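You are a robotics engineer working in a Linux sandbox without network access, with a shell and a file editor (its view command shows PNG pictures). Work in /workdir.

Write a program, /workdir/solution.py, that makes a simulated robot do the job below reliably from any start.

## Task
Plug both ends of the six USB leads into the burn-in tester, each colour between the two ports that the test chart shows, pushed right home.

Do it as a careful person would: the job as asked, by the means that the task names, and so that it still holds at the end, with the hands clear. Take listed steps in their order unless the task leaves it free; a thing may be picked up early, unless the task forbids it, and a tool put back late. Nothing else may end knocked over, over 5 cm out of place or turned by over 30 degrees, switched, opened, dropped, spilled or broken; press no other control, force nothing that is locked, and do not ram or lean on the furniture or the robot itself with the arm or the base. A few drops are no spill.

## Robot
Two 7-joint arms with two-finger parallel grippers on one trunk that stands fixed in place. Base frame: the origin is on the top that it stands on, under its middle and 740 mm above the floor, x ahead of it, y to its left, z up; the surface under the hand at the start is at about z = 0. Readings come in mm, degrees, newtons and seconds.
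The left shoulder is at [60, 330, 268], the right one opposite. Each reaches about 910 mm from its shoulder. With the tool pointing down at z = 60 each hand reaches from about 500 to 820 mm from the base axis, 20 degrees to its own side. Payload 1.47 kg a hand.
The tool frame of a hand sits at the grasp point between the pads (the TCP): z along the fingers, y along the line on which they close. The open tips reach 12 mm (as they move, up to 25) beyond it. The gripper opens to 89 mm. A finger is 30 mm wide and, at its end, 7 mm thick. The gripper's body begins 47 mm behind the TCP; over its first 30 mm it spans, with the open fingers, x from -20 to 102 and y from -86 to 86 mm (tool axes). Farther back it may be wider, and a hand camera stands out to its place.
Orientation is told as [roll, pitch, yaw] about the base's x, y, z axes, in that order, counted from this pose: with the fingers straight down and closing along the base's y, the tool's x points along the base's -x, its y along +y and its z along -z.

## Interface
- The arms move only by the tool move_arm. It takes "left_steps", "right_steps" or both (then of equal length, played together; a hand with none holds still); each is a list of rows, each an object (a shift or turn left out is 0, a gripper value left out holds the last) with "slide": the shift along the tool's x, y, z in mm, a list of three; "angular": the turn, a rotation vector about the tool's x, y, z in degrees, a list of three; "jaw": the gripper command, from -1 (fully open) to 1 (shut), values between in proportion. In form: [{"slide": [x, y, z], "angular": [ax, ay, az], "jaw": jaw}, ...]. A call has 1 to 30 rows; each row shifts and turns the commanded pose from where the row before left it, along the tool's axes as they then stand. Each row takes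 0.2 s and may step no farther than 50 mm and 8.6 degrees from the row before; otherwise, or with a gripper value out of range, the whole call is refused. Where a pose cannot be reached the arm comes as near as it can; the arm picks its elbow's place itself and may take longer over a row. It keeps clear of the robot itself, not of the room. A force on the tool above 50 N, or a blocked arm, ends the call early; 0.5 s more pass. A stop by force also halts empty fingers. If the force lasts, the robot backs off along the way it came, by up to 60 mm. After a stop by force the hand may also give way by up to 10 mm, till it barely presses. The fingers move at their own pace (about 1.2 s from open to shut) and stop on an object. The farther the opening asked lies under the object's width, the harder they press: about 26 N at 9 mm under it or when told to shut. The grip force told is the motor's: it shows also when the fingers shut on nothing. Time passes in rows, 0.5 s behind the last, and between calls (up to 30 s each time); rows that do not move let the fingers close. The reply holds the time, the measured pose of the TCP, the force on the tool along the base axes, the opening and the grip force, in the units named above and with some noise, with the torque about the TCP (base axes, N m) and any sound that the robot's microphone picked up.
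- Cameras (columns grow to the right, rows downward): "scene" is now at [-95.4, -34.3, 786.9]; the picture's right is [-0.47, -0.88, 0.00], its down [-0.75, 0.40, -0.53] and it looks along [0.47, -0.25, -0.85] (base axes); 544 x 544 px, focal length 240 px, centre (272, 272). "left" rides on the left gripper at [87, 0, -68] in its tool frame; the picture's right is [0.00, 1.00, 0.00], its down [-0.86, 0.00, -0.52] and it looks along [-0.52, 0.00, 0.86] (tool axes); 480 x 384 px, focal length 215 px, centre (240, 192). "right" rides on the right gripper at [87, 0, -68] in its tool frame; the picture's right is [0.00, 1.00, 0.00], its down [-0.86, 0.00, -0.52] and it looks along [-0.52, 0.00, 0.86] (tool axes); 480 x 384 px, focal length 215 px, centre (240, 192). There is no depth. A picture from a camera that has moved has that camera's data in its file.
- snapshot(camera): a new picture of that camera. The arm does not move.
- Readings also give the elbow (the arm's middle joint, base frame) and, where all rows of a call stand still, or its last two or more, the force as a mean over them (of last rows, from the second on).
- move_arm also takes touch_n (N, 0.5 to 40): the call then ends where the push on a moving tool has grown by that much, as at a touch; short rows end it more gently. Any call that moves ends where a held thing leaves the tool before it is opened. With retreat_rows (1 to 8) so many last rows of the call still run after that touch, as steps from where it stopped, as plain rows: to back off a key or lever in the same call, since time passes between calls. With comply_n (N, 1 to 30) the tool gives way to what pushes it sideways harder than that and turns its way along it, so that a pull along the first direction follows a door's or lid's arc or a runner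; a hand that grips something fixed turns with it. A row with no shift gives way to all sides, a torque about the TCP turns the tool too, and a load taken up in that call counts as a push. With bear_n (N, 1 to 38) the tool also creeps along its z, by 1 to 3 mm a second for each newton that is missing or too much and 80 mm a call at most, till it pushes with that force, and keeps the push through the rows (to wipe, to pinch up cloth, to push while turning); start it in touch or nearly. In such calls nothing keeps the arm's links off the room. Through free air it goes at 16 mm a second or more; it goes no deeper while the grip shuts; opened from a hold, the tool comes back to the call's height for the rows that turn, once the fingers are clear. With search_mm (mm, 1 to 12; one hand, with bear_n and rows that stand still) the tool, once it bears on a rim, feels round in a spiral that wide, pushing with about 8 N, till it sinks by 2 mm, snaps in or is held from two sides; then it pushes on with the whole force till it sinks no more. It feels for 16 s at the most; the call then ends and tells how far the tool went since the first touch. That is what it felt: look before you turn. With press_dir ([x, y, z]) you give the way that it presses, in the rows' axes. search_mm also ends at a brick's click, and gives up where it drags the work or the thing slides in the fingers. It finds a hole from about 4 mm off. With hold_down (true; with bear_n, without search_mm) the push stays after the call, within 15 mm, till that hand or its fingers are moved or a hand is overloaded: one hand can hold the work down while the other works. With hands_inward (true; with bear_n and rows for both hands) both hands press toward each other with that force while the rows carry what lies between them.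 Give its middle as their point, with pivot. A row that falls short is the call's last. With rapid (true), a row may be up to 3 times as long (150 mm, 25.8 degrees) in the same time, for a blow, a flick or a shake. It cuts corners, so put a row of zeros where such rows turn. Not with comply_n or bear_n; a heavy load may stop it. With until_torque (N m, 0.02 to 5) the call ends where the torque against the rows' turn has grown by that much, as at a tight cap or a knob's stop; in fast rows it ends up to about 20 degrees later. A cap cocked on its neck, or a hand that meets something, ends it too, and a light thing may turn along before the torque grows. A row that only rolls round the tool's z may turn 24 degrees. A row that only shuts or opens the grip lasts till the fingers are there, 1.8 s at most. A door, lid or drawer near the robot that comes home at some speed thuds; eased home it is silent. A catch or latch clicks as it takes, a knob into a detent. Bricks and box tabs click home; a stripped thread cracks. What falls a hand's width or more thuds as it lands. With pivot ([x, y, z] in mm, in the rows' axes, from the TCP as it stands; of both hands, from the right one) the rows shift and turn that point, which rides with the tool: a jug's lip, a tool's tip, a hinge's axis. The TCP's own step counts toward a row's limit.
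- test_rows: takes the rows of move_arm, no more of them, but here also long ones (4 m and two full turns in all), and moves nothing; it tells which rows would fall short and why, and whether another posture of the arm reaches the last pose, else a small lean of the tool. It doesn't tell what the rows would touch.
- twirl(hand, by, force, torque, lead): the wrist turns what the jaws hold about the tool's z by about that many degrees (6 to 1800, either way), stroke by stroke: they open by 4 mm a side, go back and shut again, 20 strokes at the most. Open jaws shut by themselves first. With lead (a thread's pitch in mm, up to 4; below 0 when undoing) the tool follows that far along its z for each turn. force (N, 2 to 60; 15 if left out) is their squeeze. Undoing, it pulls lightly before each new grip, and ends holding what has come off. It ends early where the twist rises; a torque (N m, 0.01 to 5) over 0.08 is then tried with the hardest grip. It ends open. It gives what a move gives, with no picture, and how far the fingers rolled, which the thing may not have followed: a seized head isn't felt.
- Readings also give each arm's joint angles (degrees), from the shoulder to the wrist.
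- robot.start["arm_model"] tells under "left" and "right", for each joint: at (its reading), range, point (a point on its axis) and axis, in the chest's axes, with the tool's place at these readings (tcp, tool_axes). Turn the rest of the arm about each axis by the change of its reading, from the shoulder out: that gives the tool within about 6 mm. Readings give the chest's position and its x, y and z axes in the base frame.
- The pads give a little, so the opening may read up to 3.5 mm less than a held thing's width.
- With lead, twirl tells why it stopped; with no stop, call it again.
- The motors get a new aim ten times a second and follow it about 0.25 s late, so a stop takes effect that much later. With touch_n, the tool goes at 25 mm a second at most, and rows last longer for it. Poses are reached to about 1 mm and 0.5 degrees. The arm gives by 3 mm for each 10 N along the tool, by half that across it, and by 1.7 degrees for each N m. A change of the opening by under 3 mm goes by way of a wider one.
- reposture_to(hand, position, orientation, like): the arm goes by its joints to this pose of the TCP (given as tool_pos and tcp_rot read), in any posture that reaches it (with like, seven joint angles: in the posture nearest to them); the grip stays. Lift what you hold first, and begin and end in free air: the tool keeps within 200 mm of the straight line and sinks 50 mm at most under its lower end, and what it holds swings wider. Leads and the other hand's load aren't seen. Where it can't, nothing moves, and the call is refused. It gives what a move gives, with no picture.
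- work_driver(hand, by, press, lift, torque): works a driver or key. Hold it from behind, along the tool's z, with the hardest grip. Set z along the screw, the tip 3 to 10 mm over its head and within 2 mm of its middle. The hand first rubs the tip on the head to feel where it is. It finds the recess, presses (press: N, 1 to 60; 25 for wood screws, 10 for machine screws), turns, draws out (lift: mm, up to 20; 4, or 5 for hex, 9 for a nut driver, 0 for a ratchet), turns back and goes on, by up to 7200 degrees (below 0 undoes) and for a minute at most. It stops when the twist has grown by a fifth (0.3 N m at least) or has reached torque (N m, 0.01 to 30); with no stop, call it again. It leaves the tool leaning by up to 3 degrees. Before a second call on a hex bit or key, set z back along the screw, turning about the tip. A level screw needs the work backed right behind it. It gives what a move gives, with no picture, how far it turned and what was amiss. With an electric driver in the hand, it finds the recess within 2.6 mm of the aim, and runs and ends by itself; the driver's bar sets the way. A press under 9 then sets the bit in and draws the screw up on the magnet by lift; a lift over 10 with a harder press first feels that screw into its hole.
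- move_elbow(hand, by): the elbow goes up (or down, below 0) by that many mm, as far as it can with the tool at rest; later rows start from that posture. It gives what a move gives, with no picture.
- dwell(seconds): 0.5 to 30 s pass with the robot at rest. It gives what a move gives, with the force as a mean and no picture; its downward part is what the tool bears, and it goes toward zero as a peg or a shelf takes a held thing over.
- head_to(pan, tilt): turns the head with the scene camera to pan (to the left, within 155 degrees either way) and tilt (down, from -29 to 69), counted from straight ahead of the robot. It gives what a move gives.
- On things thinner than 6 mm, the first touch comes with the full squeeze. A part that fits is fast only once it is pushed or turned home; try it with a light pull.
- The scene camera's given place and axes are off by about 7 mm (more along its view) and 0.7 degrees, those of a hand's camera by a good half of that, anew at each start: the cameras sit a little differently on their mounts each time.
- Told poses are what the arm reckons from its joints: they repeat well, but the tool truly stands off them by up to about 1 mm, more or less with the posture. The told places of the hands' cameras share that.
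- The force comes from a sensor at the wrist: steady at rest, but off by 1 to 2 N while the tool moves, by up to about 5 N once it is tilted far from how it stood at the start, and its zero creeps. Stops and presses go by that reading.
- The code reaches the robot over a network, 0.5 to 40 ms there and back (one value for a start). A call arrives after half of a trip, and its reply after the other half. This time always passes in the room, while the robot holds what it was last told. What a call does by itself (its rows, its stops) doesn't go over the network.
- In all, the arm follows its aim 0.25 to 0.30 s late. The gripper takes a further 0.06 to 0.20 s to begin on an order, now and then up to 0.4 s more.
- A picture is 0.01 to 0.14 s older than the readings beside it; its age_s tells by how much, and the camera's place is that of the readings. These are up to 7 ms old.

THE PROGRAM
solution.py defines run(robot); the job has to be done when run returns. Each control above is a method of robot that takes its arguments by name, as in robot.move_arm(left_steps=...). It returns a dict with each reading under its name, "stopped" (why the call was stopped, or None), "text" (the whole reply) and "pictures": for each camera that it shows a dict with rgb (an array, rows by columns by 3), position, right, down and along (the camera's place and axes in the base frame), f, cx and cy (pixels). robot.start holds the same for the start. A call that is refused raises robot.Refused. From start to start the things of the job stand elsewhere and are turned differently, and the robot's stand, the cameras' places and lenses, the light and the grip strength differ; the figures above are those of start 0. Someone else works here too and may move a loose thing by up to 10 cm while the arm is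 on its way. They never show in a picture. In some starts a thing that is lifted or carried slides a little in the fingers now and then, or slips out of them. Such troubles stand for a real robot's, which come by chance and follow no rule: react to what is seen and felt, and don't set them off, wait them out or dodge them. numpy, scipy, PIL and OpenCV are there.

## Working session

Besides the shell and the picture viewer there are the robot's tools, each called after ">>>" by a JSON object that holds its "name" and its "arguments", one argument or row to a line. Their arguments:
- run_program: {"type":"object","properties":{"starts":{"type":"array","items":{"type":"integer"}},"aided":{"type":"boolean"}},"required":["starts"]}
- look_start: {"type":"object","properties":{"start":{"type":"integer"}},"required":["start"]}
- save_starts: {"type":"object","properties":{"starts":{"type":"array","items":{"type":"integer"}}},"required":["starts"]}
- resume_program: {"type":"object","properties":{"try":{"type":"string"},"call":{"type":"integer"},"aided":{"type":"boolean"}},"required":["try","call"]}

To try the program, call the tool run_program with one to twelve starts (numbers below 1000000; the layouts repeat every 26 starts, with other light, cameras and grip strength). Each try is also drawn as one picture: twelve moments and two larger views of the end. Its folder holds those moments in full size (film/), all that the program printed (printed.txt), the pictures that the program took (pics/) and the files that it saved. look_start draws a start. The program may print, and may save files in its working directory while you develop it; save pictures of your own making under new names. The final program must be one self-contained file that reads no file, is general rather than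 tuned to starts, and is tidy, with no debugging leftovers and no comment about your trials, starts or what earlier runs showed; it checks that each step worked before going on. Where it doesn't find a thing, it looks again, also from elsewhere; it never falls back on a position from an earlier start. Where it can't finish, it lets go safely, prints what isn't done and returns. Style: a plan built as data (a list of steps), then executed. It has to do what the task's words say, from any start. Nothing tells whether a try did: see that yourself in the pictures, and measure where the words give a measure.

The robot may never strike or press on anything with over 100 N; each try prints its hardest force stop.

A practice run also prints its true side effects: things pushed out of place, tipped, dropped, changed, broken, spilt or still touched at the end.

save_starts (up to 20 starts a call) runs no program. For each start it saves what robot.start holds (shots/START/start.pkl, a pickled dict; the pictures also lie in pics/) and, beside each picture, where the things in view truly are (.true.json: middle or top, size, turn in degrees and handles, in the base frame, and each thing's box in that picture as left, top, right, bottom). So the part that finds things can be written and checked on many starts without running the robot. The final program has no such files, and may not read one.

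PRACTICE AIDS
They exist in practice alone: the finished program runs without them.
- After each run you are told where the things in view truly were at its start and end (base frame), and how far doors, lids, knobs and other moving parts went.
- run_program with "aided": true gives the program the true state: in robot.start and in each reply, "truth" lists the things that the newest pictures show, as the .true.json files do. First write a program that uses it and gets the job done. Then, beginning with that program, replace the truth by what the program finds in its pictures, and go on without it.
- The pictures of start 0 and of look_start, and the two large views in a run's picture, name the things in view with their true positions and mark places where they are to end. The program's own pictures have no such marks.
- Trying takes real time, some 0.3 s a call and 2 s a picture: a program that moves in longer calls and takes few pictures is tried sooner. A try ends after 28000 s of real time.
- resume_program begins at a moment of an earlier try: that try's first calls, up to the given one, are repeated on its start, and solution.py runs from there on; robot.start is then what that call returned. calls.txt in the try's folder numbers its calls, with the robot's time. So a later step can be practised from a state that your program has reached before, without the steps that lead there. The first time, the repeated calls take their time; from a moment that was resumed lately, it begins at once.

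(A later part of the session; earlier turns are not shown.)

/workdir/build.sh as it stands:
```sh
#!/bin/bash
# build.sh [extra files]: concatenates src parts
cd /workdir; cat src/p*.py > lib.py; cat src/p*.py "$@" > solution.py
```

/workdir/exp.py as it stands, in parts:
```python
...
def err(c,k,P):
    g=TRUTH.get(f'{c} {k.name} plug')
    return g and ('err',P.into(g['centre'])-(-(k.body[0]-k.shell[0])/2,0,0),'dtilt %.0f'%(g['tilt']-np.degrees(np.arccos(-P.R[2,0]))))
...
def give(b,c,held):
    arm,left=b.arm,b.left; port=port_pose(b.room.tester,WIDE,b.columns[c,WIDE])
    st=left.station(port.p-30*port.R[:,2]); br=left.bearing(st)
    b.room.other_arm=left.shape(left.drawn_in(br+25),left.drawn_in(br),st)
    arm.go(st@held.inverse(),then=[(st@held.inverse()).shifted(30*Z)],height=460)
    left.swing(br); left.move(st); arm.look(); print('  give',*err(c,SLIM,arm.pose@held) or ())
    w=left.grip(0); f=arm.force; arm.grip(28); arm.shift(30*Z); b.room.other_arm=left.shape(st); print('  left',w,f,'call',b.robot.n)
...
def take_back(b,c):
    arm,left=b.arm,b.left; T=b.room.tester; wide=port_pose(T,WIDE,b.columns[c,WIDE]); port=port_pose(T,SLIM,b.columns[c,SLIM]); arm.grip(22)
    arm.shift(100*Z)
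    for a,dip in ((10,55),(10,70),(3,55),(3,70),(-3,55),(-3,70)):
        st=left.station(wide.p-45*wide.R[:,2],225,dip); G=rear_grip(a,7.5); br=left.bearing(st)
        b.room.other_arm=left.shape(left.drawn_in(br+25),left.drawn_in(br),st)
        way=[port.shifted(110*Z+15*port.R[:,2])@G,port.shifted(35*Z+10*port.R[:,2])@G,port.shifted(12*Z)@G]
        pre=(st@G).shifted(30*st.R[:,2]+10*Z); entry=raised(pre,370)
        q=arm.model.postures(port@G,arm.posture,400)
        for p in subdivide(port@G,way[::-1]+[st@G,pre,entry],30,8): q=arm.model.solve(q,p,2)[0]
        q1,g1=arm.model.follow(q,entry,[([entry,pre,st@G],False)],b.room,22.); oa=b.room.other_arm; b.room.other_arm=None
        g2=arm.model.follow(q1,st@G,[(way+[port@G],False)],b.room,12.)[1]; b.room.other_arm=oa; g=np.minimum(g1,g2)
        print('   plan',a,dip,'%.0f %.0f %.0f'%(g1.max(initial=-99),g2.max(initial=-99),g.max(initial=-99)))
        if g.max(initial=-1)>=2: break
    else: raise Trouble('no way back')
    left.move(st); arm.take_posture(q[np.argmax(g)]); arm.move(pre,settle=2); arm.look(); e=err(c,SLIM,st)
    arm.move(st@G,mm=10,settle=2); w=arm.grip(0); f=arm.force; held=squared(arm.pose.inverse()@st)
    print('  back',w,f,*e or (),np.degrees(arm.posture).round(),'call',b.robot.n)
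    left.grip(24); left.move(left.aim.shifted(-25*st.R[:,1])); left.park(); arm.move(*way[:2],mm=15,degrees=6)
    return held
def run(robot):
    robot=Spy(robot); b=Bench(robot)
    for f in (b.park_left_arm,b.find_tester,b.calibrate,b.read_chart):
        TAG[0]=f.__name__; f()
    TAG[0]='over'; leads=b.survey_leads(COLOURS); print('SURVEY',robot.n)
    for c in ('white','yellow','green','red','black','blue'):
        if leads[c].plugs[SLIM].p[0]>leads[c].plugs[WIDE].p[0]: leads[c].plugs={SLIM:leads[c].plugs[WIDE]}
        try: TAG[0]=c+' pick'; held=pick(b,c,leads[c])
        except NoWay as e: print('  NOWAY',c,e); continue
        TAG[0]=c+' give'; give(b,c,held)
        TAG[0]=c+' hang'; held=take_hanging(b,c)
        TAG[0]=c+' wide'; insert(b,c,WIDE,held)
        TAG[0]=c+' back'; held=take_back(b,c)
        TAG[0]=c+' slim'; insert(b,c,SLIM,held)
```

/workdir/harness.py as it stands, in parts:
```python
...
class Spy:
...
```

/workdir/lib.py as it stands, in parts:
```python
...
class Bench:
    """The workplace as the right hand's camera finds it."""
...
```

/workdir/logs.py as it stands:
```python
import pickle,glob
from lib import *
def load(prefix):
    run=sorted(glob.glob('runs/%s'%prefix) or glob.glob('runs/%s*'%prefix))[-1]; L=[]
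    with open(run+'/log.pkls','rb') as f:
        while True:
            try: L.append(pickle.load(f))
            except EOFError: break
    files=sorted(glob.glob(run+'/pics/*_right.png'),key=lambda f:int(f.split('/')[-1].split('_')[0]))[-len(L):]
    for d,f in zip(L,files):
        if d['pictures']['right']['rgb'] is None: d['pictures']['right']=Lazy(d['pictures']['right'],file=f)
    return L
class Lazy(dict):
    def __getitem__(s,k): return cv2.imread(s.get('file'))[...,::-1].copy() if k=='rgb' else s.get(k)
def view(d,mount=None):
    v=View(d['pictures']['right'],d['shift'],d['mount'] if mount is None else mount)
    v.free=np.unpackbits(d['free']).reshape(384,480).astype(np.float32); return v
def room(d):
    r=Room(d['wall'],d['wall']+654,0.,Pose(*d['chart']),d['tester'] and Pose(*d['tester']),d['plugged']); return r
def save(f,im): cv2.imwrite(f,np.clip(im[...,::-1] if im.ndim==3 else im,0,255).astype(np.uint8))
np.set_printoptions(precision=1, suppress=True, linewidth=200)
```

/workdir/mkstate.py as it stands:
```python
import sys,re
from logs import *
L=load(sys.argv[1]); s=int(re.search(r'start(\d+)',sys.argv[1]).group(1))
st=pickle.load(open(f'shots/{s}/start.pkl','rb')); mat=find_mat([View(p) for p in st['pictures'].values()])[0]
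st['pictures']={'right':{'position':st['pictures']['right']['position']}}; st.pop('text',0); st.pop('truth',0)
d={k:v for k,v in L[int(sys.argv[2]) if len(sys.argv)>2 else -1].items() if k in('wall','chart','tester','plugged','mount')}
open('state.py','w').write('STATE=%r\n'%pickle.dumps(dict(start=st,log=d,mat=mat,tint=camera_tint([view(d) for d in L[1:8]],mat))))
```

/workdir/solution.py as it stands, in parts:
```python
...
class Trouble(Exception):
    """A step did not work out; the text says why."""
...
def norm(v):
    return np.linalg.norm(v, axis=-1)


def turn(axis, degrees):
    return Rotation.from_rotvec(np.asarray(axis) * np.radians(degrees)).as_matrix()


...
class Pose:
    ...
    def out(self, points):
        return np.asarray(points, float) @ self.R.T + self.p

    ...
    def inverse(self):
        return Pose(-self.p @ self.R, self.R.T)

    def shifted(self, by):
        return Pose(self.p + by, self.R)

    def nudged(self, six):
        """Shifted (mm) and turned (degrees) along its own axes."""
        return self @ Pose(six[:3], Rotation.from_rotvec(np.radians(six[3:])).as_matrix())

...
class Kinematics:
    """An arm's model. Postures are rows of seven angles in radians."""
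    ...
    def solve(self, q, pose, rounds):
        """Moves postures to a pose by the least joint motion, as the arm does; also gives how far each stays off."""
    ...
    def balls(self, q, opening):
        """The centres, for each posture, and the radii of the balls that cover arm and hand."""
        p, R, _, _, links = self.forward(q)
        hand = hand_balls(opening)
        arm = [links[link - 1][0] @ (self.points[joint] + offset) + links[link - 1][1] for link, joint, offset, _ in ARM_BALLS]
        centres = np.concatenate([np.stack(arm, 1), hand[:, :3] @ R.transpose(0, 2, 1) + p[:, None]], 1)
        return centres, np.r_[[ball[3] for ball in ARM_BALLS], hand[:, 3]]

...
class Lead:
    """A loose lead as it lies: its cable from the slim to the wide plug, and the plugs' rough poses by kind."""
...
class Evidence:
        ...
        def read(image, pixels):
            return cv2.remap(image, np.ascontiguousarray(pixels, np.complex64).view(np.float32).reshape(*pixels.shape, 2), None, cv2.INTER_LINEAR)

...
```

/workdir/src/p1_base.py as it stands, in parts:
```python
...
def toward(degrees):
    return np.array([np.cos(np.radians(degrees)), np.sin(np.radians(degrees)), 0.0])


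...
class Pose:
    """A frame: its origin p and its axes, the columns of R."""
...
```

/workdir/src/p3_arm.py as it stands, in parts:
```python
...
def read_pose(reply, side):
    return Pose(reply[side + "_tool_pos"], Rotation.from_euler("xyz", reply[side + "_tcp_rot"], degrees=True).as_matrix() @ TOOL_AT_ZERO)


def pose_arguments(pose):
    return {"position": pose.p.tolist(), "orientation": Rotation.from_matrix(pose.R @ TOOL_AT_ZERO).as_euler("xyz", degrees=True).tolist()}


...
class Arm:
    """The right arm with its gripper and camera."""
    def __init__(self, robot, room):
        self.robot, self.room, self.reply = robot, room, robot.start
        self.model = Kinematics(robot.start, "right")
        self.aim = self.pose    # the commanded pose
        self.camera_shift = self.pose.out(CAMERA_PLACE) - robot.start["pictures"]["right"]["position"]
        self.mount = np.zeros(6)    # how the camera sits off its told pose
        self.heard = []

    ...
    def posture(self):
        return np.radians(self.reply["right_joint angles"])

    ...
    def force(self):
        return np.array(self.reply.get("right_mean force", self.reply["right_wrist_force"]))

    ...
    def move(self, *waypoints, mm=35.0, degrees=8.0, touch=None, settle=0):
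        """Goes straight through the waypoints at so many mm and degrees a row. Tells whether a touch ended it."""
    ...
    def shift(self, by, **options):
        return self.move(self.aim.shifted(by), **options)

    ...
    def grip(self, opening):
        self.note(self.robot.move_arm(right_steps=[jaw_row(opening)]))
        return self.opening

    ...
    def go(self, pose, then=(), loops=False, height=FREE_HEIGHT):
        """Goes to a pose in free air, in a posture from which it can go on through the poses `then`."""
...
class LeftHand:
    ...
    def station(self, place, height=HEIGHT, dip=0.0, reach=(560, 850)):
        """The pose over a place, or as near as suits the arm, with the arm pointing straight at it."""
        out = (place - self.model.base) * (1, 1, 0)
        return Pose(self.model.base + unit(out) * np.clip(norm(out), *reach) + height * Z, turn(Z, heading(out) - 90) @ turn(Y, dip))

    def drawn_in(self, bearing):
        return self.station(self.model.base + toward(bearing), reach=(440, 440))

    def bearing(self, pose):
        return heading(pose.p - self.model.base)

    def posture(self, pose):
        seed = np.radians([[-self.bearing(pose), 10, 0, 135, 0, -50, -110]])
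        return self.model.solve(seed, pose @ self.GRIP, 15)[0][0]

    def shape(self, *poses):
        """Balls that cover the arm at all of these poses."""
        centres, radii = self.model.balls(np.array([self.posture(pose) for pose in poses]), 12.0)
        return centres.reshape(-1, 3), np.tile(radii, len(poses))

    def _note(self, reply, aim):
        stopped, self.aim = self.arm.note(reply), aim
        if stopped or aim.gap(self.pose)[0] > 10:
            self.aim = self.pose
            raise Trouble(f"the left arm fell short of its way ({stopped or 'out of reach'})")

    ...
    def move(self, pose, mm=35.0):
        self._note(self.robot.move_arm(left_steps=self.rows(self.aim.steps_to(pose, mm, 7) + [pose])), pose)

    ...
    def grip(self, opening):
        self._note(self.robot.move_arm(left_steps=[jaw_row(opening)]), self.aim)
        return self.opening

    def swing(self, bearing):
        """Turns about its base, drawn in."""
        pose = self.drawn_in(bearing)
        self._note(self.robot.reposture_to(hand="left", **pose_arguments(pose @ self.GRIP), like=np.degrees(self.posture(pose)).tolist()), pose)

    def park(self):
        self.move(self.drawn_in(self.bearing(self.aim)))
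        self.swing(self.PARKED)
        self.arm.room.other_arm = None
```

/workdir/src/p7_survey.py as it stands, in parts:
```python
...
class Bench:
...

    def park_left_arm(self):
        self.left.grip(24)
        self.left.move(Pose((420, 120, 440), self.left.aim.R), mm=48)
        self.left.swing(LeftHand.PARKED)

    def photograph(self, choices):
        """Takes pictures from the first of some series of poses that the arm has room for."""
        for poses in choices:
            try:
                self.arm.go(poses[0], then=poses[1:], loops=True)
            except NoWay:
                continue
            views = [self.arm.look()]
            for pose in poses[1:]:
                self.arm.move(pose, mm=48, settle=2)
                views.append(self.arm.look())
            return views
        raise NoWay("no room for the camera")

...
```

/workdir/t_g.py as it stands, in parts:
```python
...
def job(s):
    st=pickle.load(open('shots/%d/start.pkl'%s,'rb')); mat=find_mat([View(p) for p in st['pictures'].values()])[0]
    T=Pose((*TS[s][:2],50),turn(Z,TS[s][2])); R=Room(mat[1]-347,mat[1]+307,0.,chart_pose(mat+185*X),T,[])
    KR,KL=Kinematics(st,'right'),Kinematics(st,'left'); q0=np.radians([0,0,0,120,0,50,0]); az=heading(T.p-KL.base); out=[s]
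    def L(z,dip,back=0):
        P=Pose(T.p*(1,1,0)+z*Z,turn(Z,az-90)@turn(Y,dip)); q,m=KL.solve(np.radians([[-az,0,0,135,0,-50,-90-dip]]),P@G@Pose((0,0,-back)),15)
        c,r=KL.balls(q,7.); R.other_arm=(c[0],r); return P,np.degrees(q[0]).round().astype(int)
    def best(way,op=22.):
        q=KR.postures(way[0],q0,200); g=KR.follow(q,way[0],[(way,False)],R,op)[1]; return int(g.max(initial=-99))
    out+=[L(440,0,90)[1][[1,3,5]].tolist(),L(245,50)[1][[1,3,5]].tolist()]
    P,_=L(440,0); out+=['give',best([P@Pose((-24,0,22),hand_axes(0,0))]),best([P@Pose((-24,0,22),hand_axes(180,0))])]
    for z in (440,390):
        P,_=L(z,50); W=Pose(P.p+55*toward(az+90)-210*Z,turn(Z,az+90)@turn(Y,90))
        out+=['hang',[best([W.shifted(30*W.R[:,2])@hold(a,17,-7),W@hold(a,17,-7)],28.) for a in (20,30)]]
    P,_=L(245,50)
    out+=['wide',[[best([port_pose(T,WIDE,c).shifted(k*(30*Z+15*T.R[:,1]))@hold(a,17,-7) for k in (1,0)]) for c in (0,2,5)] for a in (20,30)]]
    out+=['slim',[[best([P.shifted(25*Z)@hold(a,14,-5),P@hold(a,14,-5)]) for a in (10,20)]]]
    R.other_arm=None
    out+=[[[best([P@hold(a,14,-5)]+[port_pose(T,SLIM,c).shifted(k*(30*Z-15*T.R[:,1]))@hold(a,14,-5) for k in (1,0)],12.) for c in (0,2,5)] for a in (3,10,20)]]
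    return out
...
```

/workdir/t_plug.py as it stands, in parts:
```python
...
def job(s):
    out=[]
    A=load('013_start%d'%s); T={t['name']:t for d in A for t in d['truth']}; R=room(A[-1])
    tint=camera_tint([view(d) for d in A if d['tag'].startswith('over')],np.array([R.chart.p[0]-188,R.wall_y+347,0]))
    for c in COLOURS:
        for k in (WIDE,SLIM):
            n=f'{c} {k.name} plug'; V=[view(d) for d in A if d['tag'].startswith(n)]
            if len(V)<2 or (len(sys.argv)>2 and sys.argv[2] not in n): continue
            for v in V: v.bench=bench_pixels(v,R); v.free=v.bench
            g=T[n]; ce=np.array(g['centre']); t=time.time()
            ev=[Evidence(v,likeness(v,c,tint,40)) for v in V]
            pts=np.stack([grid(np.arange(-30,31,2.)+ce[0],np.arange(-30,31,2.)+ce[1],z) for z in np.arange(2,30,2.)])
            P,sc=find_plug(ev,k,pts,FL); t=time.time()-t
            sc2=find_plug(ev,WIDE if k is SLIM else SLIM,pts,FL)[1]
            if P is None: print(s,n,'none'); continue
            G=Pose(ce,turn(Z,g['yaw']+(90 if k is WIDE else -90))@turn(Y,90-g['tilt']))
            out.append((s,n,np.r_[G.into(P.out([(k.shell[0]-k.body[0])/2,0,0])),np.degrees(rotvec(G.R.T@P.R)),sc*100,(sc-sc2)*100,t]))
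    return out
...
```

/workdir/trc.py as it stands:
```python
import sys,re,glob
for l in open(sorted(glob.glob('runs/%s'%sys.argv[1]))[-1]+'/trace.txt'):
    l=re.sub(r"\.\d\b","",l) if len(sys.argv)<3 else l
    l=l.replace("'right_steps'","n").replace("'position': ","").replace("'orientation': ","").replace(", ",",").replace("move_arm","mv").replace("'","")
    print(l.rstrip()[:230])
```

>>> {"name": "run_program", "arguments": {
  "starts": [2,7,10],
  "aided": true
}}

```text
start 2: the program crashed; ended at 57 s after 37 calls; force stops 0; side effects: none; picture: runs/016_start2/film.png
truly, at the start (base frame, mm): red usb lead middle [384.0, -17.0, 2.0]; red wide plug middle [526.0, -16.0, 4.0], turned -89.0 degrees; yellow usb lead middle [302.0, -399.0, 2.0]; yellow wide plug middle [441.0, -421.0, 4.0], turned -95.0 degrees; green usb lead middle [389.0, 91.0, 2.0]; green wide plug middle [531.0, 98.0, 4.0], turned -87.0 degrees; green slim plug middle [250.0, 83.0, 4.0], turned -87.0 degrees; blue usb lead middle [377.0, -440.0, 2.0]; blue wide plug middle [519.0, -437.0, 4.0], turned -89.0 degrees; white usb lead middle [285.0, -40.0, 4.0]; white wide plug middle [406.0, 31.0, 4.0], turned -55.0 degrees; white slim plug middle [152.0, -79.0, 4.0], turned -82.0 degrees; black usb lead middle [358.0, -391.0, 4.0]; black wide plug middle [499.0, -374.0, 4.0], turned -84.0 degrees; small round bulb middle [515.0, 149.0, 44.0], turned -90.0 degrees; plug-in lamp holder middle [445.0, 149.0, 39.0], turned -90.0 degrees
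truly, at the end (base frame, mm): red usb lead middle [384.0, -17.0, 2.0]; red wide plug middle [526.0, -16.0, 4.0], turned -89.0 degrees; red slim plug middle [244.0, -18.0, 4.0], turned -89.0 degrees; yellow usb lead middle [302.0, -399.0, 2.0]; yellow wide plug middle [441.0, -421.0, 4.0], turned -95.0 degrees; yellow slim plug middle [166.0, -366.0, 4.0], turned -101.0 degrees; green usb lead middle [389.0, 91.0, 2.0]; green wide plug middle [531.0, 98.0, 4.0], turned -87.0 degrees; green slim plug middle [250.0, 83.0, 4.0], turned -87.0 degrees; blue wide plug middle [519.0, -437.0, 4.0], turned -89.0 degrees; white usb lead middle [285.0, -40.0, 4.0]; white wide plug middle [406.0, 31.0, 4.0], turned -55.0 degrees; white slim plug middle [152.0, -79.0, 4.0], turned -82.0 degrees; black usb lead middle [358.0, -391.0, 4.0]; black wide plug middle [499.0, -374.0, 4.0], turned -84.0 degrees; yoke thumb nut middle [280.0, 149.0, 8.0], turned -90.0 degrees
  REPOSTURE off [-15. -36.   3. 168.   4. -42. -91.] [-106.  -68.   45.  159.  -47.  -75.   -6.]
Traceback (most recent call last):
  File "solution.py", line 1343, in run
    TAG[0]='over'; leads=b.survey_leads(COLOURS); print('SURVEY',robot.n)
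                         ~~~~~~~~~~~~~~^^^^^^^^^
  File "solution.py", line 1172, in survey_leads
    views += self.photograph([sight(self.mat + (*offset, 0), 320, 0, slant, aside)] for slant in (0, -15, -30, -40) for aside in (0, -60))
             ~~~~~~~~~~~~~~~^^^^^^^^^^^^^^^^^^^^^^^^^^^^^^^^^^^^^^^^^^^^^^^^^^^^^^^^^^^^^^^^^^^^^^^^^^^^^^^^^^^^^^^^^^^^^^^^^^^^^^^^^^^^^^
  File "solution.py", line 1116, in photograph
    self.arm.go(poses[0], then=poses[1:], loops=True)
    ~~~~~~~~~~~^^^^^^^^^^^^^^^^^^^^^^^^^^^^^^^^^^^^^^
  File "solution.py", line 544, in go
    return self.move(*way, mm=48, settle=2)
           ~~~~~~~~~^^^^^^^^^^^^^^^^^^^^^^^
  File "solution.py", line 485, in move
    raise Trouble(f"the arm fell short of its way ({stopped or 'out of reach'})")
<run_path>.Trouble: the arm fell short of its way (out of reach)

start 7: the program crashed; ended at 79 s after 52 calls; force stops 0; side effects: none; picture: runs/016_start7/film.png
truly, at the start (base frame, mm): red usb lead middle [326.0, -18.0, 2.0]; red wide plug middle [467.0, -5.0, 4.0], turned -88.0 degrees; red slim plug middle [186.0, -27.0, 4.0], turned -88.0 degrees; yellow usb lead middle [337.0, -379.0, 4.0]; yellow wide plug middle [476.0, -407.0, 4.0], turned -100.0 degrees; yellow slim plug middle [200.0, -364.0, 4.0], turned -90.0 degrees; green usb lead middle [256.0, 25.0, 2.0]; green wide plug middle [392.0, 65.0, 4.0], turned -73.0 degrees; green slim plug middle [122.0, -16.0, 4.0], turned -73.0 degrees; blue usb lead middle [449.0, -468.0, 2.0]; blue wide plug middle [591.0, -463.0, 4.0], turned -88.0 degrees; blue slim plug middle [310.0, -472.0, 4.0], turned -88.0 degrees; white usb lead middle [369.0, -24.0, 3.0]; white wide plug middle [506.0, -57.0, 4.0], turned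 -97.0 degrees; white slim plug middle [237.0, 19.0, 6.0], turned -109.0 degrees; black usb lead middle [391.0, -381.0, 2.0]
truly, at the end (base frame, mm): red usb lead middle [326.0, -18.0, 2.0]; red wide plug middle [467.0, -5.0, 4.0], turned -88.0 degrees; red slim plug middle [186.0, -27.0, 4.0], turned -88.0 degrees; yellow usb lead middle [337.0, -379.0, 4.0]; yellow wide plug middle [476.0, -407.0, 4.0], turned -100.0 degrees; green usb lead middle [256.0, 25.0, 2.0]; green wide plug middle [392.0, 65.0, 4.0], turned -73.0 degrees; green slim plug middle [122.0, -16.0, 4.0], turned -73.0 degrees; blue usb lead middle [449.0, -468.0, 2.0]; blue wide plug middle [591.0, -463.0, 4.0], turned -88.0 degrees; white usb lead middle [369.0, -24.0, 3.0]; white wide plug middle [506.0, -57.0, 4.0], turned -97.0 degrees; white slim plug middle [237.0, 19.0, 6.0], turned -109.0 degrees; black usb lead middle [391.0, -381.0, 2.0]; black wide plug middle [529.0, -346.0, 4.0], turned -79.0 degrees; yoke thumb nut middle [280.0, 149.0, 8.0], turned -90.0 degrees
  REPOSTURE off [-15. -36.   3. 168.   4. -42. -91.] [-106.  -68.   45.  159.  -47.  -76.   -7.]
SURVEY 51
Traceback (most recent call last):
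  File "solution.py", line 1346, in run
    try: TAG[0]=c+' pick'; held=pick(b,c,leads[c])
                                ~~~~^^^^^^^^^^^^^^
  File "solution.py", line 1266, in pick
    plug,m=b.locate_plug(c,SLIM,b.views_from_above(near,30),near,30,(2,30),flatness=.1); print(c,desc(plug),round(m,2),*err(c,SLIM,plug) or (),'call',b.robot.n)
                                ~~~~~~~~~~~~~~~~~~^^^^^^^^^
  File "solution.py", line 1185, in views_from_above
    return self.photograph([sight(near, distance, side, slant, aside) for aside in asides]
           ~~~~~~~~~~~~~~~^^^^^^^^^^^^^^^^^^^^^^^^^^^^^^^^^^^^^^^^^^^^^^^^^^^^^^^^^^^^^^^^
  File "solution.py", line 1116, in photograph
    self.arm.go(poses[0], then=poses[1:], loops=True)
    ~~~~~~~~~~~^^^^^^^^^^^^^^^^^^^^^^^^^^^^^^^^^^^^^^
  File "solution.py", line 544, in go
    return self.move(*way, mm=48, settle=2)
           ~~~~~~~~~^^^^^^^^^^^^^^^^^^^^^^^
  File "solution.py", line 485, in move
    raise Trouble(f"the arm fell short of its way ({stopped or 'out of reach'})")
<run_path>.Trouble: the arm fell short of its way (out of reach)

start 10: the program crashed; ended at 86 s after 58 calls; force stops 0; side effects: none; picture: runs/016_start10/film.png
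truly, at the start (base frame, mm): red usb lead middle [326.0, -16.0, 2.0]; red wide plug middle [468.0, -19.0, 4.0], turned -88.0 degrees; red slim plug middle [189.0, 4.0, 4.0], turned -101.0 degrees; yellow usb lead middle [300.0, -389.0, 2.0]; yellow wide plug middle [442.0, -397.0, 4.0], turned -94.0 degrees; green usb lead middle [350.0, 65.0, 2.0]; green wide plug middle [492.0, 79.0, 4.0], turned -84.0 degrees; green slim plug middle [211.0, 51.0, 4.0], turned -84.0 degrees; blue usb lead middle [382.0, -434.0, 2.0]; blue wide plug middle [525.0, -435.0, 4.0], turned -90.0 degrees; white usb lead middle [393.0, -6.0, 3.0]; white wide plug middle [535.0, 1.0, 4.0], turned -90.0 degrees; white slim plug middle [258.0, -35.0, 4.0], turned -71.0 degrees; black usb lead middle [443.0, -379.0, 2.0]; black wide plug middle [584.0, -394.0, 4.0], turned -96.0 degrees; black slim plug middle [304.0, -365.0, 4.0], turned -96.0 degrees
truly, at the end (base frame, mm): red usb lead middle [326.0, -16.0, 2.0]; red wide plug middle [468.0, -19.0, 4.0], turned -88.0 degrees; red slim plug middle [189.0, 4.0, 4.0], turned -101.0 degrees; yellow usb lead middle [300.0, -389.0, 2.0]; yellow wide plug middle [442.0, -397.0, 4.0], turned -94.0 degrees; green usb lead middle [350.0, 65.0, 2.0]; green wide plug middle [492.0, 79.0, 4.0], turned -84.0 degrees; green slim plug middle [211.0, 51.0, 4.0], turned -84.0 degrees; blue usb lead middle [382.0, -434.0, 2.0]; blue slim plug middle [243.0, -433.0, 4.0], turned -90.0 degrees; white usb lead middle [393.0, -6.0, 3.0]; white wide plug middle [535.0, 1.0, 4.0], turned -90.0 degrees; white slim plug middle [258.0, -35.0, 4.0], turned -71.0 degrees; black wide plug middle [584.0, -394.0, 4.0], turned -96.0 degrees; yoke thumb nut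 middle [280.0, 149.0, 8.0], turned -90.0 degrees; heat guard middle [375.0, 149.0, 24.0], turned -90.0 degrees
  REPOSTURE off [-15. -36.   3. 168.   4. -42. -91.] [-106.  -68.   46.  159.  -46.  -76.   -7.]
SURVEY 57
Traceback (most recent call last):
  File "solution.py", line 1346, in run
    try: TAG[0]=c+' pick'; held=pick(b,c,leads[c])
                                ~~~~^^^^^^^^^^^^^^
  File "solution.py", line 1266, in pick
    plug,m=b.locate_plug(c,SLIM,b.views_from_above(near,30),near,30,(2,30),flatness=.1); print(c,desc(plug),round(m,2),*err(c,SLIM,plug) or (),'call',b.robot.n)
                                ~~~~~~~~~~~~~~~~~~^^^^^^^^^
  File "solution.py", line 1185, in views_from_above
    return self.photograph([sight(near, distance, side, slant, aside) for aside in asides]
           ~~~~~~~~~~~~~~~^^^^^^^^^^^^^^^^^^^^^^^^^^^^^^^^^^^^^^^^^^^^^^^^^^^^^^^^^^^^^^^^
  File "solution.py", line 1116, in photograph
    self.arm.go(poses[0], then=poses[1:], loops=True)
    ~~~~~~~~~~~^^^^^^^^^^^^^^^^^^^^^^^^^^^^^^^^^^^^^^
  File "solution.py", line 544, in go
    return self.move(*way, mm=48, settle=2)
           ~~~~~~~~~^^^^^^^^^^^^^^^^^^^^^^^
  File "solution.py", line 485, in move
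    raise Trouble(f"the arm fell short of its way ({stopped or 'out of reach'})")
<run_path>.Trouble: the arm fell short of its way (out of reach)
```

```bash
cd /workdir && for s in 2 7 10; do python trc.py 016_start$s | tail -4; echo; done; python trc.py 016_start2 | head -4; tail -3 runs/016_start7/calls.txt | cut -c1-600
```

```text
31 51 read_chart mv {n: 8} -> [471,-194,283] [-0,49,-179] q [-16,-41,44,159,29,8,5] F [0.32,-0.22,0.49] w 0
33 54 over mv {n: 7} -> [517,-23,233] [0,15,-179] q [-75,-21,105,112,16,51,24] F [0.38,0.93,-0.38] w 0
35 56 over mv {n: 6} -> [347,-24,233] [0,15,-179] q [-14,-34,59,135,23,54,30] F [-0.91,-0,0.02] w 0
37 57 over mv {n: 6} -> [258,-24,233] [0,15,-179] q [0,-48,54,142,30,62,35] F [0,0,-0] w 0

46 69 over mv {n: 5} -> [234,-369,243] [0,0,-180] q [5,-67,-11,159,-10,87,1] F [-0.26,-0.07,0.06] w 0
48 70 over mv {n: 5} -> [351,-369,233] [-0,14,-180] q [8,-52,-15,160,-13,57,2] F [1.15,-0.25,0.23] w 0
50 72 over mv {n: 6} -> [521,-368,233] [0,15,-179] q [16,-12,-20,133,-4,44,-2] F [0.81,-0,0.29] w 0
52 78 white pick mv {n: 14} -> [257,25,133] [-0,-1,-179] q [37,-4,23,138,4,47,57] F [0,-0,0] w 0

52 77 over mv {n: 14} -> [236,-369,241] [-0,0,-179] q [0,-66,-8,160,-8,86,-3] F [-0.68,-0.31,-0.21] w 0
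54 78 over mv {n: 5} -> [353,-369,232] [0,14,-179] q [2,-50,-10,160,-8,55,-2] F [0.86,0,0.54] w 0
56 80 over mv {n: 6} -> [524,-368,232] [0,14,-179] q [8,-11,-13,132,-2,44,-4] F [0.74,0,0.54] w 0
58 86 white pick mv {n: 13} -> [244,25,120] [0,-4,-180] q [32,-3,29,138,7,46,56] F [0,-0,0] w 0

1 1 park_left_arm mv {left_steps: 1} -> [450,-376,354] [0,0,0] q [-62,-25,44,112,17,86,158] F [-0.02,0,-0.03] w 88 L [462,1,345] [-0,0,-0] 23
2 3 park_left_arm mv {left_steps: 5} -> [450,-376,354] [0,0,0] q [-62,-25,44,112,17,86,158] F [0,0,0] w 88 L [409,120,456] [0,-0,0] 23
3 7 park_left_arm reposture_to {[471,429,440],[-90,0,105],like: [-15,-35,3,168,4,-42,-91]} -> [450,-376,354] [0,0,0] q [-62,-25,44,112,17,86,158] F [0,0,-0] w 88 L [472,429,439] [0,-0,0] 23
4 9 find_tester mv {n: 1} -> [450,-376,354] [0,0,0] q [-62,-25,44,112,17,86,158] F [0.05,0.12,-0.13] w 0
50 72.6 s move_arm
51 72.6 s snapshot
52 78.5 s move_arm
```

```bash
cd /workdir && cat > tmp/e1.py <<'E'
def run(robot):
    robot=Spy(robot); b=Bench(robot); L=b.left; L.grip(24); L.move(Pose((420, 120, 440), L.aim.R), mm=48)
    for r,z in ((440,510),(420,540),(470,440),(440,440)):
        L.drawn_in=lambda br:L.station(L.model.base+toward(br),z,reach=(r,r))
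        for br in (15,-65,15):
            L.swing(br); print(r,z,br,np.degrees(L.posture(L.aim)).round(),b.arm.reply['left_joint angles'],round(robot.t,1))
E
./build.sh harness.py tmp/e1.py
```

```text
(no output)
```

>>> {"name": "run_program", "arguments": {
  "starts": [0]
}}

```text
start 0: the program ran to its end; ended at 32 s after 14 calls; force stops 0; side effects: none; picture: runs/017_start0/film.png
truly, at the start (base frame, mm): red usb lead middle [333.0, -276.0, 2.0]; red wide plug middle [476.0, -279.0, 4.0], turned -91.0 degrees; red slim plug middle [194.0, -273.0, 4.0], turned -91.0 degrees; yellow usb lead middle [441.0, -594.0, 2.0]; yellow wide plug middle [577.0, -555.0, 4.0], turned -74.0 degrees; yellow slim plug middle [307.0, -633.0, 4.0], turned -74.0 degrees; green usb lead middle [303.0, -37.0, 2.0]; green wide plug middle [431.0, -99.0, 4.0], turned -116.0 degrees; green slim plug middle [177.0, 23.0, 4.0], turned -116.0 degrees; blue usb lead middle [309.0, -528.0, 2.0]; blue wide plug middle [443.0, -478.0, 4.0], turned -70.0 degrees; white usb lead middle [319.0, -139.0, 2.0]; white wide plug middle [460.0, -161.0, 4.0], turned -99.0 degrees; white slim plug middle [182.0, -117.0, 4.0], turned -99.0 degrees; black usb lead middle [308.0, -385.0, 2.0]; black wide plug middle [443.0, -339.0, 5.0], turned -71.0 degrees
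truly, at the end (base frame, mm): red usb lead middle [333.0, -276.0, 2.0]; red wide plug middle [476.0, -279.0, 4.0], turned -91.0 degrees; red slim plug middle [194.0, -273.0, 4.0], turned -91.0 degrees; yellow usb lead middle [441.0, -594.0, 2.0]; yellow wide plug middle [577.0, -555.0, 4.0], turned -74.0 degrees; yellow slim plug middle [307.0, -633.0, 4.0], turned -74.0 degrees; green usb lead middle [303.0, -37.0, 2.0]; green wide plug middle [431.0, -99.0, 4.0], turned -116.0 degrees; green slim plug middle [177.0, 23.0, 4.0], turned -116.0 degrees; blue usb lead middle [309.0, -528.0, 2.0]; blue wide plug middle [443.0, -478.0, 4.0], turned -70.0 degrees; white usb lead middle [319.0, -139.0, 2.0]; white wide plug middle [460.0, -161.0, 4.0], turned -99.0 degrees; white slim plug middle [182.0, -117.0, 4.0], turned -99.0 degrees; black usb lead middle [308.0, -385.0, 2.0]; black wide plug middle [443.0, -339.0, 5.0], turned -71.0 degrees
  REPOSTURE off [-16. -44.   3. 160.   4. -26. -91.] [-79. -52.  27. 150. -60. -51. -14.]
440 510 15 [-16. -44.   3. 160.   4. -26. -91.] [-78.6, -51.6, 26.9, 150.5, -59.6, -51.4, -14.3] 7.1
440 510 -65 [ 64. -44.   3. 160.   4. -26. -91.] [62.3, -43.8, 3.6, 160.1, -0.4, -26.5, -86.9] 10.7
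440 510 15 [-16. -44.   3. 160.   4. -26. -91.] [-16.1, -43.9, 3.2, 160.1, 2.6, -26.1, -90.1] 13.0
420 540 15 [-16. -51.   3. 158.   4. -18. -91.] [-16.3, -50.7, 3.1, 158.3, 2.4, -17.6, -89.9] 13.9
420 540 -65 [ 64. -51.   3. 158.   4. -18. -91.] [62.3, -50.7, 2.0, 158.2, -5.1, -17.6, -83.5] 16.3
420 540 15 [-16. -51.   3. 158.   4. -18. -91.] [-16.0, -50.7, 3.1, 158.2, 2.9, -17.3, -90.4] 18.6
470 440 15 [-15. -28.   3. 163.   4. -45. -91.] [-15.4, -28.0, 3.3, 162.8, 3.5, -44.7, -90.9] 19.9
470 440 -65 [ 65. -28.   3. 163.   4. -45. -91.] [63.4, -27.9, 4.3, 162.8, 3.2, -44.8, -90.1] 22.2
470 440 15 [-15. -28.   3. 163.   4. -45. -91.] [-16.3, -27.7, 3.8, 162.8, 2.8, -45.2, -90.0] 25.3
440 440 15 [-15. -36.   3. 168.   4. -42. -91.] [-16.0, -35.9, 3.6, 168.0, 2.6, -42.2, -89.7] 27.1
440 440 -65 [ 65. -36.   3. 168.   4. -42. -91.] [61.8, -36.1, 5.4, 168.0, 1.9, -42.0, -88.2] 29.3
440 440 15 [-15. -36.   3. 168.   4. -42. -91.] [-16.6, -35.9, 4.7, 168.0, 3.4, -42.2, -89.7] 32.4
```

```bash
cd /workdir && python - <<'E'
s=open('src/p3_arm.py').read()
s=s.replace("return self.station(self.model.base + toward(bearing), reach=(440, 440))","return self.station(self.model.base + toward(bearing), 520, reach=(420, 420))")
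s=s.replace('''    def swing(self, bearing):
        """Turns about its base, drawn in."""
        pose = self.drawn_in(bearing)
        self._note(self.robot.reposture_to(hand="left", **pose_arguments(pose @ self.GRIP), like=np.degrees(self.posture(pose)).tolist()), pose)

    def park(self):
        self.move(self.drawn_in(self.bearing(self.aim)))
        self.swing(self.PARKED)
''','''    def swing(self, pose):
        """Goes to a pose by the joints. Tells whether the arm took the posture that was meant."""
        like = np.degrees(self.posture(pose))
        self._note(self.robot.reposture_to(hand="left", **pose_arguments(pose @ self.GRIP), like=like.tolist()), pose)
        return np.abs(like - self.arm.reply["left_joint angles"]).max() < 30

    def get_ready(self):
        self.grip(24)
        self.move(Pose((420, 120, 440), self.aim.R), mm=48)
        if not any(self.swing(self.station(self.model.base + toward(bearing))) for bearing in (20, -25, 10, -35)):
            raise Trouble("the left arm does not take its posture")
        self.swing(self.drawn_in(self.PARKED))

    def way_in(self, pose):
        """The poses by which it comes to a station, and leaves it."""
        return [self.drawn_in(self.bearing(pose) + 25), self.drawn_in(self.bearing(pose)), pose @ Pose(-30 * Y), pose]

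    def come(self, pose):
        _, drawn_in, *way = self.way_in(pose)
        self.swing(drawn_in)
        for pose in way:
            self.move(pose)

    def park(self):
        for pose in self.way_in(self.aim)[2:0:-1]:
            self.move(pose)
        self.swing(self.drawn_in(self.PARKED))
''')
open('src/p3_arm.py','w').write(s)
s=open('src/p7_survey.py').read()
a=s.index('    def park_left_arm'); b=s.index('    def photograph')
s=s[:a]+s[b:]
open('src/p7_survey.py','w').write(s)
s=open('exp.py').read()
s=s.replace('b.park_left_arm','b.left.get_ready').replace("left.shape(left.drawn_in(br+25),left.drawn_in(br),st)","left.shape(*left.way_in(st))").replace("left.swing(br); left.move(st);","left.come(st);").replace("left.move(left.aim.shifted(-25*st.R[:,1])); ","")
open('exp.py','w').write(s)
E
./build.sh harness.py exp.py && python -c "import solution" && cat > mock.py <<'E'
"""Kinematic stand-in for the robot, to try the planning offline."""
import pickle,sys,time,glob,json
import numpy as np
class Refused(Exception): pass
class Mock:
    Refused=Refused
    def __init__(s,S,start):
        s.S=S; s.start=start; s.K={h:S.Kinematics(start,h) for h in('left','right')}; s.q={h:np.radians(start[h+'_joint angles']) for h in s.K}
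        s.aim={h:S.read_pose(start,h) for h in s.K}; s.w={h:88.7 for h in s.K}; s.t=0; s.held=lambda h:0; s.rep=0; s.gap=99
    def reply(s,stopped=None,**k):
        d=dict(stopped=stopped,time_s=s.t,**k)
        for h in s.K:
            a=s.S.pose_arguments(s.K[h].pose(s.q[h])); d.update({h+'_tool_pos':np.round(a['position'],1).tolist(),h+'_tcp_rot':np.round(a['orientation'],2).tolist(),h+'_joint angles':np.degrees(s.q[h]).tolist(),h+'_width':s.w[h],h+'_wrist_force':[0,0,0]})
        return d
    def check(s):
        (a,ra),(b,rb)=[s.K[h].balls(s.q[h][None],s.w[h]) for h in s.K]; D=s.S.cdist(a[0],b[0])-ra[:,None]-rb; D[-12:,-12:]=99
        if D.min()<min(s.gap,0): print('  ARMS TOUCH',round(D.min()),np.unravel_index(D.argmin(),D.shape),s.S.TAG[0])
        s.gap=min(s.gap,D.min())
    def move_arm(s,left_steps=(),right_steps=(),**o):
        S=s.S
        for i in range(max(len(left_steps),len(right_steps))):
            for h,rows in (('left',left_steps),('right',right_steps)):
                if not rows: continue
                r=rows[i]; assert len(rows)<=30 and np.linalg.norm(r.get('slide',0))<=50 and np.linalg.norm(r.get('angular',0))<=8.6
                s.aim[h]=s.aim[h].nudged(np.r_[r.get('slide',[0,0,0]),r.get('angular',[0,0,0])])
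                s.q[h]=s.K[h].solve(s.q[h][None],s.aim[h],3)[0][0]
                if 'jaw' in r: s.w[h]=(1-r['jaw'])*44.5; s.w[h]=max(s.w[h],s.held(h)) if r['jaw']>.9 else s.w[h]
            s.t+=.2; s.check()
        s.t+=.5
        return s.reply(**({'heard':'snap'} if 'bear_n' in o else {}))
    def reposture_to(s,hand,position,orientation,like):
        s.aim[hand]=s.S.read_pose({'x_tool_pos':position,'x_tcp_rot':orientation},'x'); q0=s.q[hand]; q1=s.K[hand].solve(np.radians([like]),s.aim[hand],5)[0][0]
        for k in np.linspace(0,1,8): s.q[hand]=q0+k*(q1-q0); s.check()
        s.t+=2.5; s.rep+=hand=='right'; return s.reply()
    def dwell(s,seconds): s.t+=seconds; return s.reply()
    def snapshot(s,camera):
        p0=s.start['pictures']['right']; M=s.K['right'].pose(s.q['right'])@s.S.read_pose(s.start,'right').inverse()
        return {'pictures':{'right':dict(p0,position=M.out(p0['position']),**{k:M.R@p0[k] for k in('right','down','along')})}}
E
cat > t_mock.py <<'E'
import sys,os,io,contextlib,traceback,time,pickle
import solution as S, numpy as np, mock
from logs import load
def one(n):
    A=load('013_start%d'%n); T={t['name']:t for d in A for t in d['truth'] or []}; tester=S.Pose(*A[-1]['tester']); chart=S.Pose(*A[-1]['chart'])
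    R=mock.Mock(S,pickle.load(open('shots/%d/start.pkl'%n,'rb')))
    def tp(c,k):
        g=T[f'{c} {k.name} plug']; return S.Pose(g['centre'],S.turn(S.Z,g['yaw']+(90 if k is S.WIDE else -90)))@S.Pose([(k.body[0]-k.shell[0])/2,0,0])
    S.search_tester=lambda *a:(tester,1); S.fit_tester=lambda v,t,m=None:(tester,m,99); S.find_chart=lambda *a:(chart,1); S.camera_tint=lambda *a:np.ones(3)
    S.read_chart=lambda *a:{(c,k):k.labels.index(l) for k,ls in ((S.WIDE,'123456'),(S.SLIM,'CAEBFD')) for c,l in zip(S.COLOURS,ls)}
    S.find_leads=lambda *a:{c:S.Lead(c,None,{k:tp(c,k) for k in(S.WIDE,S.SLIM)},None) for c in S.COLOURS}; S.bench_pixels=lambda *a:0; S.Arm.look=S._look
    S.Bench.locate_plug=lambda b,c,k,*a,**kw:(tp(c,k) if k is S.SLIM else b.left.aim@S.Pose((-90,0,-212),S.turn(S.Y,90)),1)
    R.held=lambda h:7 if h=='left' else 16 if 'hang' in S.TAG[0] else 12.3 if ' ' in S.TAG[0] else 0
    o=io.StringIO(); t=time.time(); os.chdir('/tmp')
    with contextlib.redirect_stdout(o):
        try: S.run(R)
        except Exception: print(S.TAG[0],traceback.format_exc()[-600:])
    os.chdir('/workdir')
    return 'START %d cpu %.0f t %.0f rep %d gap %.0f\n'%(n,time.time()-t,R.t,R.rep,R.gap)+o.getvalue()
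from multiprocessing import Pool
for o in Pool(2).imap(one,map(int,sys.argv[1:])): print(o)
E
export OMP_NUM_THREADS=1 OPENBLAS_NUM_THREADS=1; time python t_mock.py 2 7 10 1 | grep -v "insert\|left 7\|give$\|hang \[\|head"
```

```text
START 2 cpu 4 t 86 rep 8 gap 99
SURVEY 45
  pick 180 w 12.3 dz 0.0
white give Traceback (most recent call last):
  File "/workdir/t_mock.py", line 16, in one
    try: S.run(R)
         ~~~~~^^^
  File "/workdir/solution.py", line 1362, in run
    TAG[0]=c+' give'; give(b,c,held)
                      ~~~~^^^^^^^^^^
    arm.go(st@held.inverse(),then=[(st@held.inverse()).shifted(30*Z)],height=460)
    ~~~~~~^^^^^^^^^^^^^^^^^^^^^^^^^^^^^^^^^^^^^^^^^^^^^^^^^^^^^^^^^^^^^^^^^^^^^^^
  File "/workdir/solution.py", line 553, in go
    raise NoWay("the arm cannot get there")
solution.NoWay: the arm cannot get there


START 7 cpu 4 t 92 rep 11 gap 99
SURVEY 51
  pick 180 w 12.3 dz -0.0
white give Traceback (most recent call last):
  File "/workdir/t_mock.py", line 16, in one
    try: S.run(R)
         ~~~~~^^^
  File "/workdir/solution.py", line 1362, in run
    TAG[0]=c+' give'; give(b,c,held)
                      ~~~~^^^^^^^^^^
    arm.go(st@held.inverse(),then=[(st@held.inverse()).shifted(30*Z)],height=460)
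    ~~~~~~^^^^^^^^^^^^^^^^^^^^^^^^^^^^^^^^^^^^^^^^^^^^^^^^^^^^^^^^^^^^^^^^^^^^^^^
  File "/workdir/solution.py", line 553, in go
    raise NoWay("the arm cannot get there")
solution.NoWay: the arm cannot get there


START 10 cpu 3 t 110 rep 19 gap 99
SURVEY 59
  pick 180 w 12.3 dz -0.0
white give Traceback (most recent call last):
  File "/workdir/t_mock.py", line 16, in one
    try: S.run(R)
         ~~~~~^^^
  File "/workdir/solution.py", line 1362, in run
    TAG[0]=c+' give'; give(b,c,held)
                      ~~~~^^^^^^^^^^
    arm.go(st@held.inverse(),then=[(st@held.inverse()).shifted(30*Z)],height=460)
    ~~~~~~^^^^^^^^^^^^^^^^^^^^^^^^^^^^^^^^^^^^^^^^^^^^^^^^^^^^^^^^^^^^^^^^^^^^^^^
  File "/workdir/solution.py", line 553, in go
    raise NoWay("the arm cannot get there")
solution.NoWay: the arm cannot get there


START 1 cpu 3 t 84 rep 10 gap 99
SURVEY 45
  pick 180 w 12.3 dz -0.0
white give Traceback (most recent call last):
  File "/workdir/t_mock.py", line 16, in one
    try: S.run(R)
         ~~~~~^^^
  File "/workdir/solution.py", line 1362, in run
    TAG[0]=c+' give'; give(b,c,held)
                      ~~~~^^^^^^^^^^
    arm.go(st@held.inverse(),then=[(st@held.inverse()).shifted(30*Z)],height=460)
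    ~~~~~~^^^^^^^^^^^^^^^^^^^^^^^^^^^^^^^^^^^^^^^^^^^^^^^^^^^^^^^^^^^^^^^^^^^^^^^
  File "/workdir/solution.py", line 553, in go
    raise NoWay("the arm cannot get there")
solution.NoWay: the arm cannot get there


real	0m7.857s
user	0m10.089s
sys	0m0.287s
```

```bash
cd /workdir && python - <<'E'
s=open('exp.py').read()
s=s.replace("arm.go(st@held.inverse(),then=[(st@held.inverse()).shifted(30*Z)],height=460)","arm.go((st@held.inverse()).shifted(40*Z),then=[st@held.inverse()],height=460); arm.shift(-40*Z,settle=1)")
open('exp.py','w').write(s)
E
./build.sh harness.py exp.py; export OMP_NUM_THREADS=1 OPENBLAS_NUM_THREADS=1; time python t_mock.py 2 7 10 1 | grep -v "insert\|left 7\|give$\|hang \[\|head"
```

```text
START 2 cpu 6 t 214 rep 23 gap 13
SURVEY 45
  pick 180 w 12.3 dz 0.0
  took 25 16
   plan 10 55 15 3 1
   plan 10 70 15 14 5
  back 12.3 [0 0 0] [ 127.   39. -126.  128.   25.   87.  139.] call 112
  NOWAY yellow no grasp
  NOWAY green no grasp
  pick 180 w 12.3 dz -0.0
red give "/workdir/solution.py", line 1362, in run
    TAG[0]=c+' give'; give(b,c,held)
                      ~~~~^^^^^^^^^^
    arm.go((st@held.inverse()).shifted(40*Z),then=[st@held.inverse()],height=460); arm.shift(-40*Z,settle=1)
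    ~~~~~~^^^^^^^^^^^^^^^^^^^^^^^^^^^^^^^^^^^^^^^^^^^^^^^^^^^^^^^^^^^^^^^^^^^^^^^
  File "/workdir/solution.py", line 552, in go
    self.take_posture(goal)
    ~~~~~~~~~~~~~~~~~^^^^^^
  File "/workdir/solution.py", line 533, in take_posture
    raise NoWay("no free way for the arm")
solution.NoWay: no free way for the arm


START 7 cpu 10 t 210 rep 26 gap 13
SURVEY 51
  pick 180 w 12.3 dz -0.0
  took 25 16
   plan 10 55 15 4 -1
   plan 10 70 15 11 8
  back 12.3 [0 0 0] [ 125.   44. -128.  131.   27.   89.  136.] call 115
  pick 180 w 12.3 dz 0.0
yellow give height=460); arm.shift(-40*Z,settle=1)
    ~~~~~~^^^^^^^^^^^^^^^^^^^^^^^^^^^^^^^^^^^^^^^^^^^^^^^^^^^^^^^^^^^^^^^^^^^^^^^
  File "/workdir/solution.py", line 551, in go
    self.move(*next((way for way in (rise, rise[1:], rise[:1]) if self.grade((way, False)) >= -3), [self.aim]), mm=48)
    ~~~~~~~~~^^^^^^^^^^^^^^^^^^^^^^^^^^^^^^^^^^^^^^^^^^^^^^^^^^^^^^^^^^^^^^^^^^^^^^^^^^^^^^^^^^^^^^^^^^^^^^^^^^^^^^^^^
  File "/workdir/solution.py", line 485, in move
    raise Trouble(f"the arm fell short of its way ({stopped or 'out of reach'})")
solution.Trouble: the arm fell short of its way (out of reach)


START 10 cpu 4 t 134 rep 22 gap 13
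SURVEY 59
  pick 180 w 12.3 dz -0.0
white hang Traceback (most recent call last):
  File "/workdir/t_mock.py", line 16, in one
    try: S.run(R)
         ~~~~~^^^
  File "/workdir/solution.py", line 1363, in run
    TAG[0]=c+' hang'; held=take_hanging(b,c)
                           ~~~~~~~~~~~~^^^^^
  File "/workdir/solution.py", line 1314, in take_hanging
    else: raise Trouble('no hang grasp')
          ^^^^^^^^^^^^^^^^^^^^^^^^^^^^^^
solution.Trouble: no hang grasp


START 1 cpu 12 t 407 rep 46 gap 1
SURVEY 45
  pick 180 w 12.3 dz -0.0
  took 25 16
   plan 10 55 15 15 15
  back 12.3 [0 0 0] [-66. -25.  60. 122.   7.  92. 142.] call 114
  pick 180 w 12.3 dz 0.0
  took 25 16
   plan 10 55 14 9 -0
   plan 10 70 11 15 -0
   plan 3 55 13 3 3
  back 12.3 [0 0 0] [-21. -15.  36. 125.   3.  99. 168.] call 194
  pick 180 w 12.3 dz 0.0
  took 25 16
   plan 10 55 15 13 12
  back 12.3 [0 0 0] [ 115.   44. -120.  127.   21.  100.  137.] call 273
  pick 180 w 12.3 dz 0.0
red give height=460); arm.shift(-40*Z,settle=1)
    ~~~~~~^^^^^^^^^^^^^^^^^^^^^^^^^^^^^^^^^^^^^^^^^^^^^^^^^^^^^^^^^^^^^^^^^^^^^^^
  File "/workdir/solution.py", line 551, in go
    self.move(*next((way for way in (rise, rise[1:], rise[:1]) if self.grade((way, False)) >= -3), [self.aim]), mm=48)
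    ~~~~~~~~~^^^^^^^^^^^^^^^^^^^^^^^^^^^^^^^^^^^^^^^^^^^^^^^^^^^^^^^^^^^^^^^^^^^^^^^^^^^^^^^^^^^^^^^^^^^^^^^^^^^^^^^^^
  File "/workdir/solution.py", line 485, in move
    raise Trouble(f"the arm fell short of its way ({stopped or 'out of reach'})")
solution.Trouble: the arm fell short of its way (out of reach)

/workdir/solution.py:1274: RuntimeWarning: invalid value encountered in arcsin
  def desc(P): return '%s head %.0f dip %.0f roll %.0f zhead %.0f'%(P.p,heading(P.R[:,0]),-np.degrees(np.arcsin(P.R[2,0])),np.degrees(np.arcsin(P.R[2,1])),heading(P.R[:,2]))
/workdir/solution.py:1274: RuntimeWarning: invalid value encountered in arcsin
  def desc(P): return '%s head %.0f dip %.0f roll %.0f zhead %.0f'%(P.p,heading(P.R[:,0]),-np.degrees(np.arcsin(P.R[2,0])),np.degrees(np.arcsin(P.R[2,1])),heading(P.R[:,2]))

real	0m22.995s
user	0m31.872s
sys	0m0.457s
```

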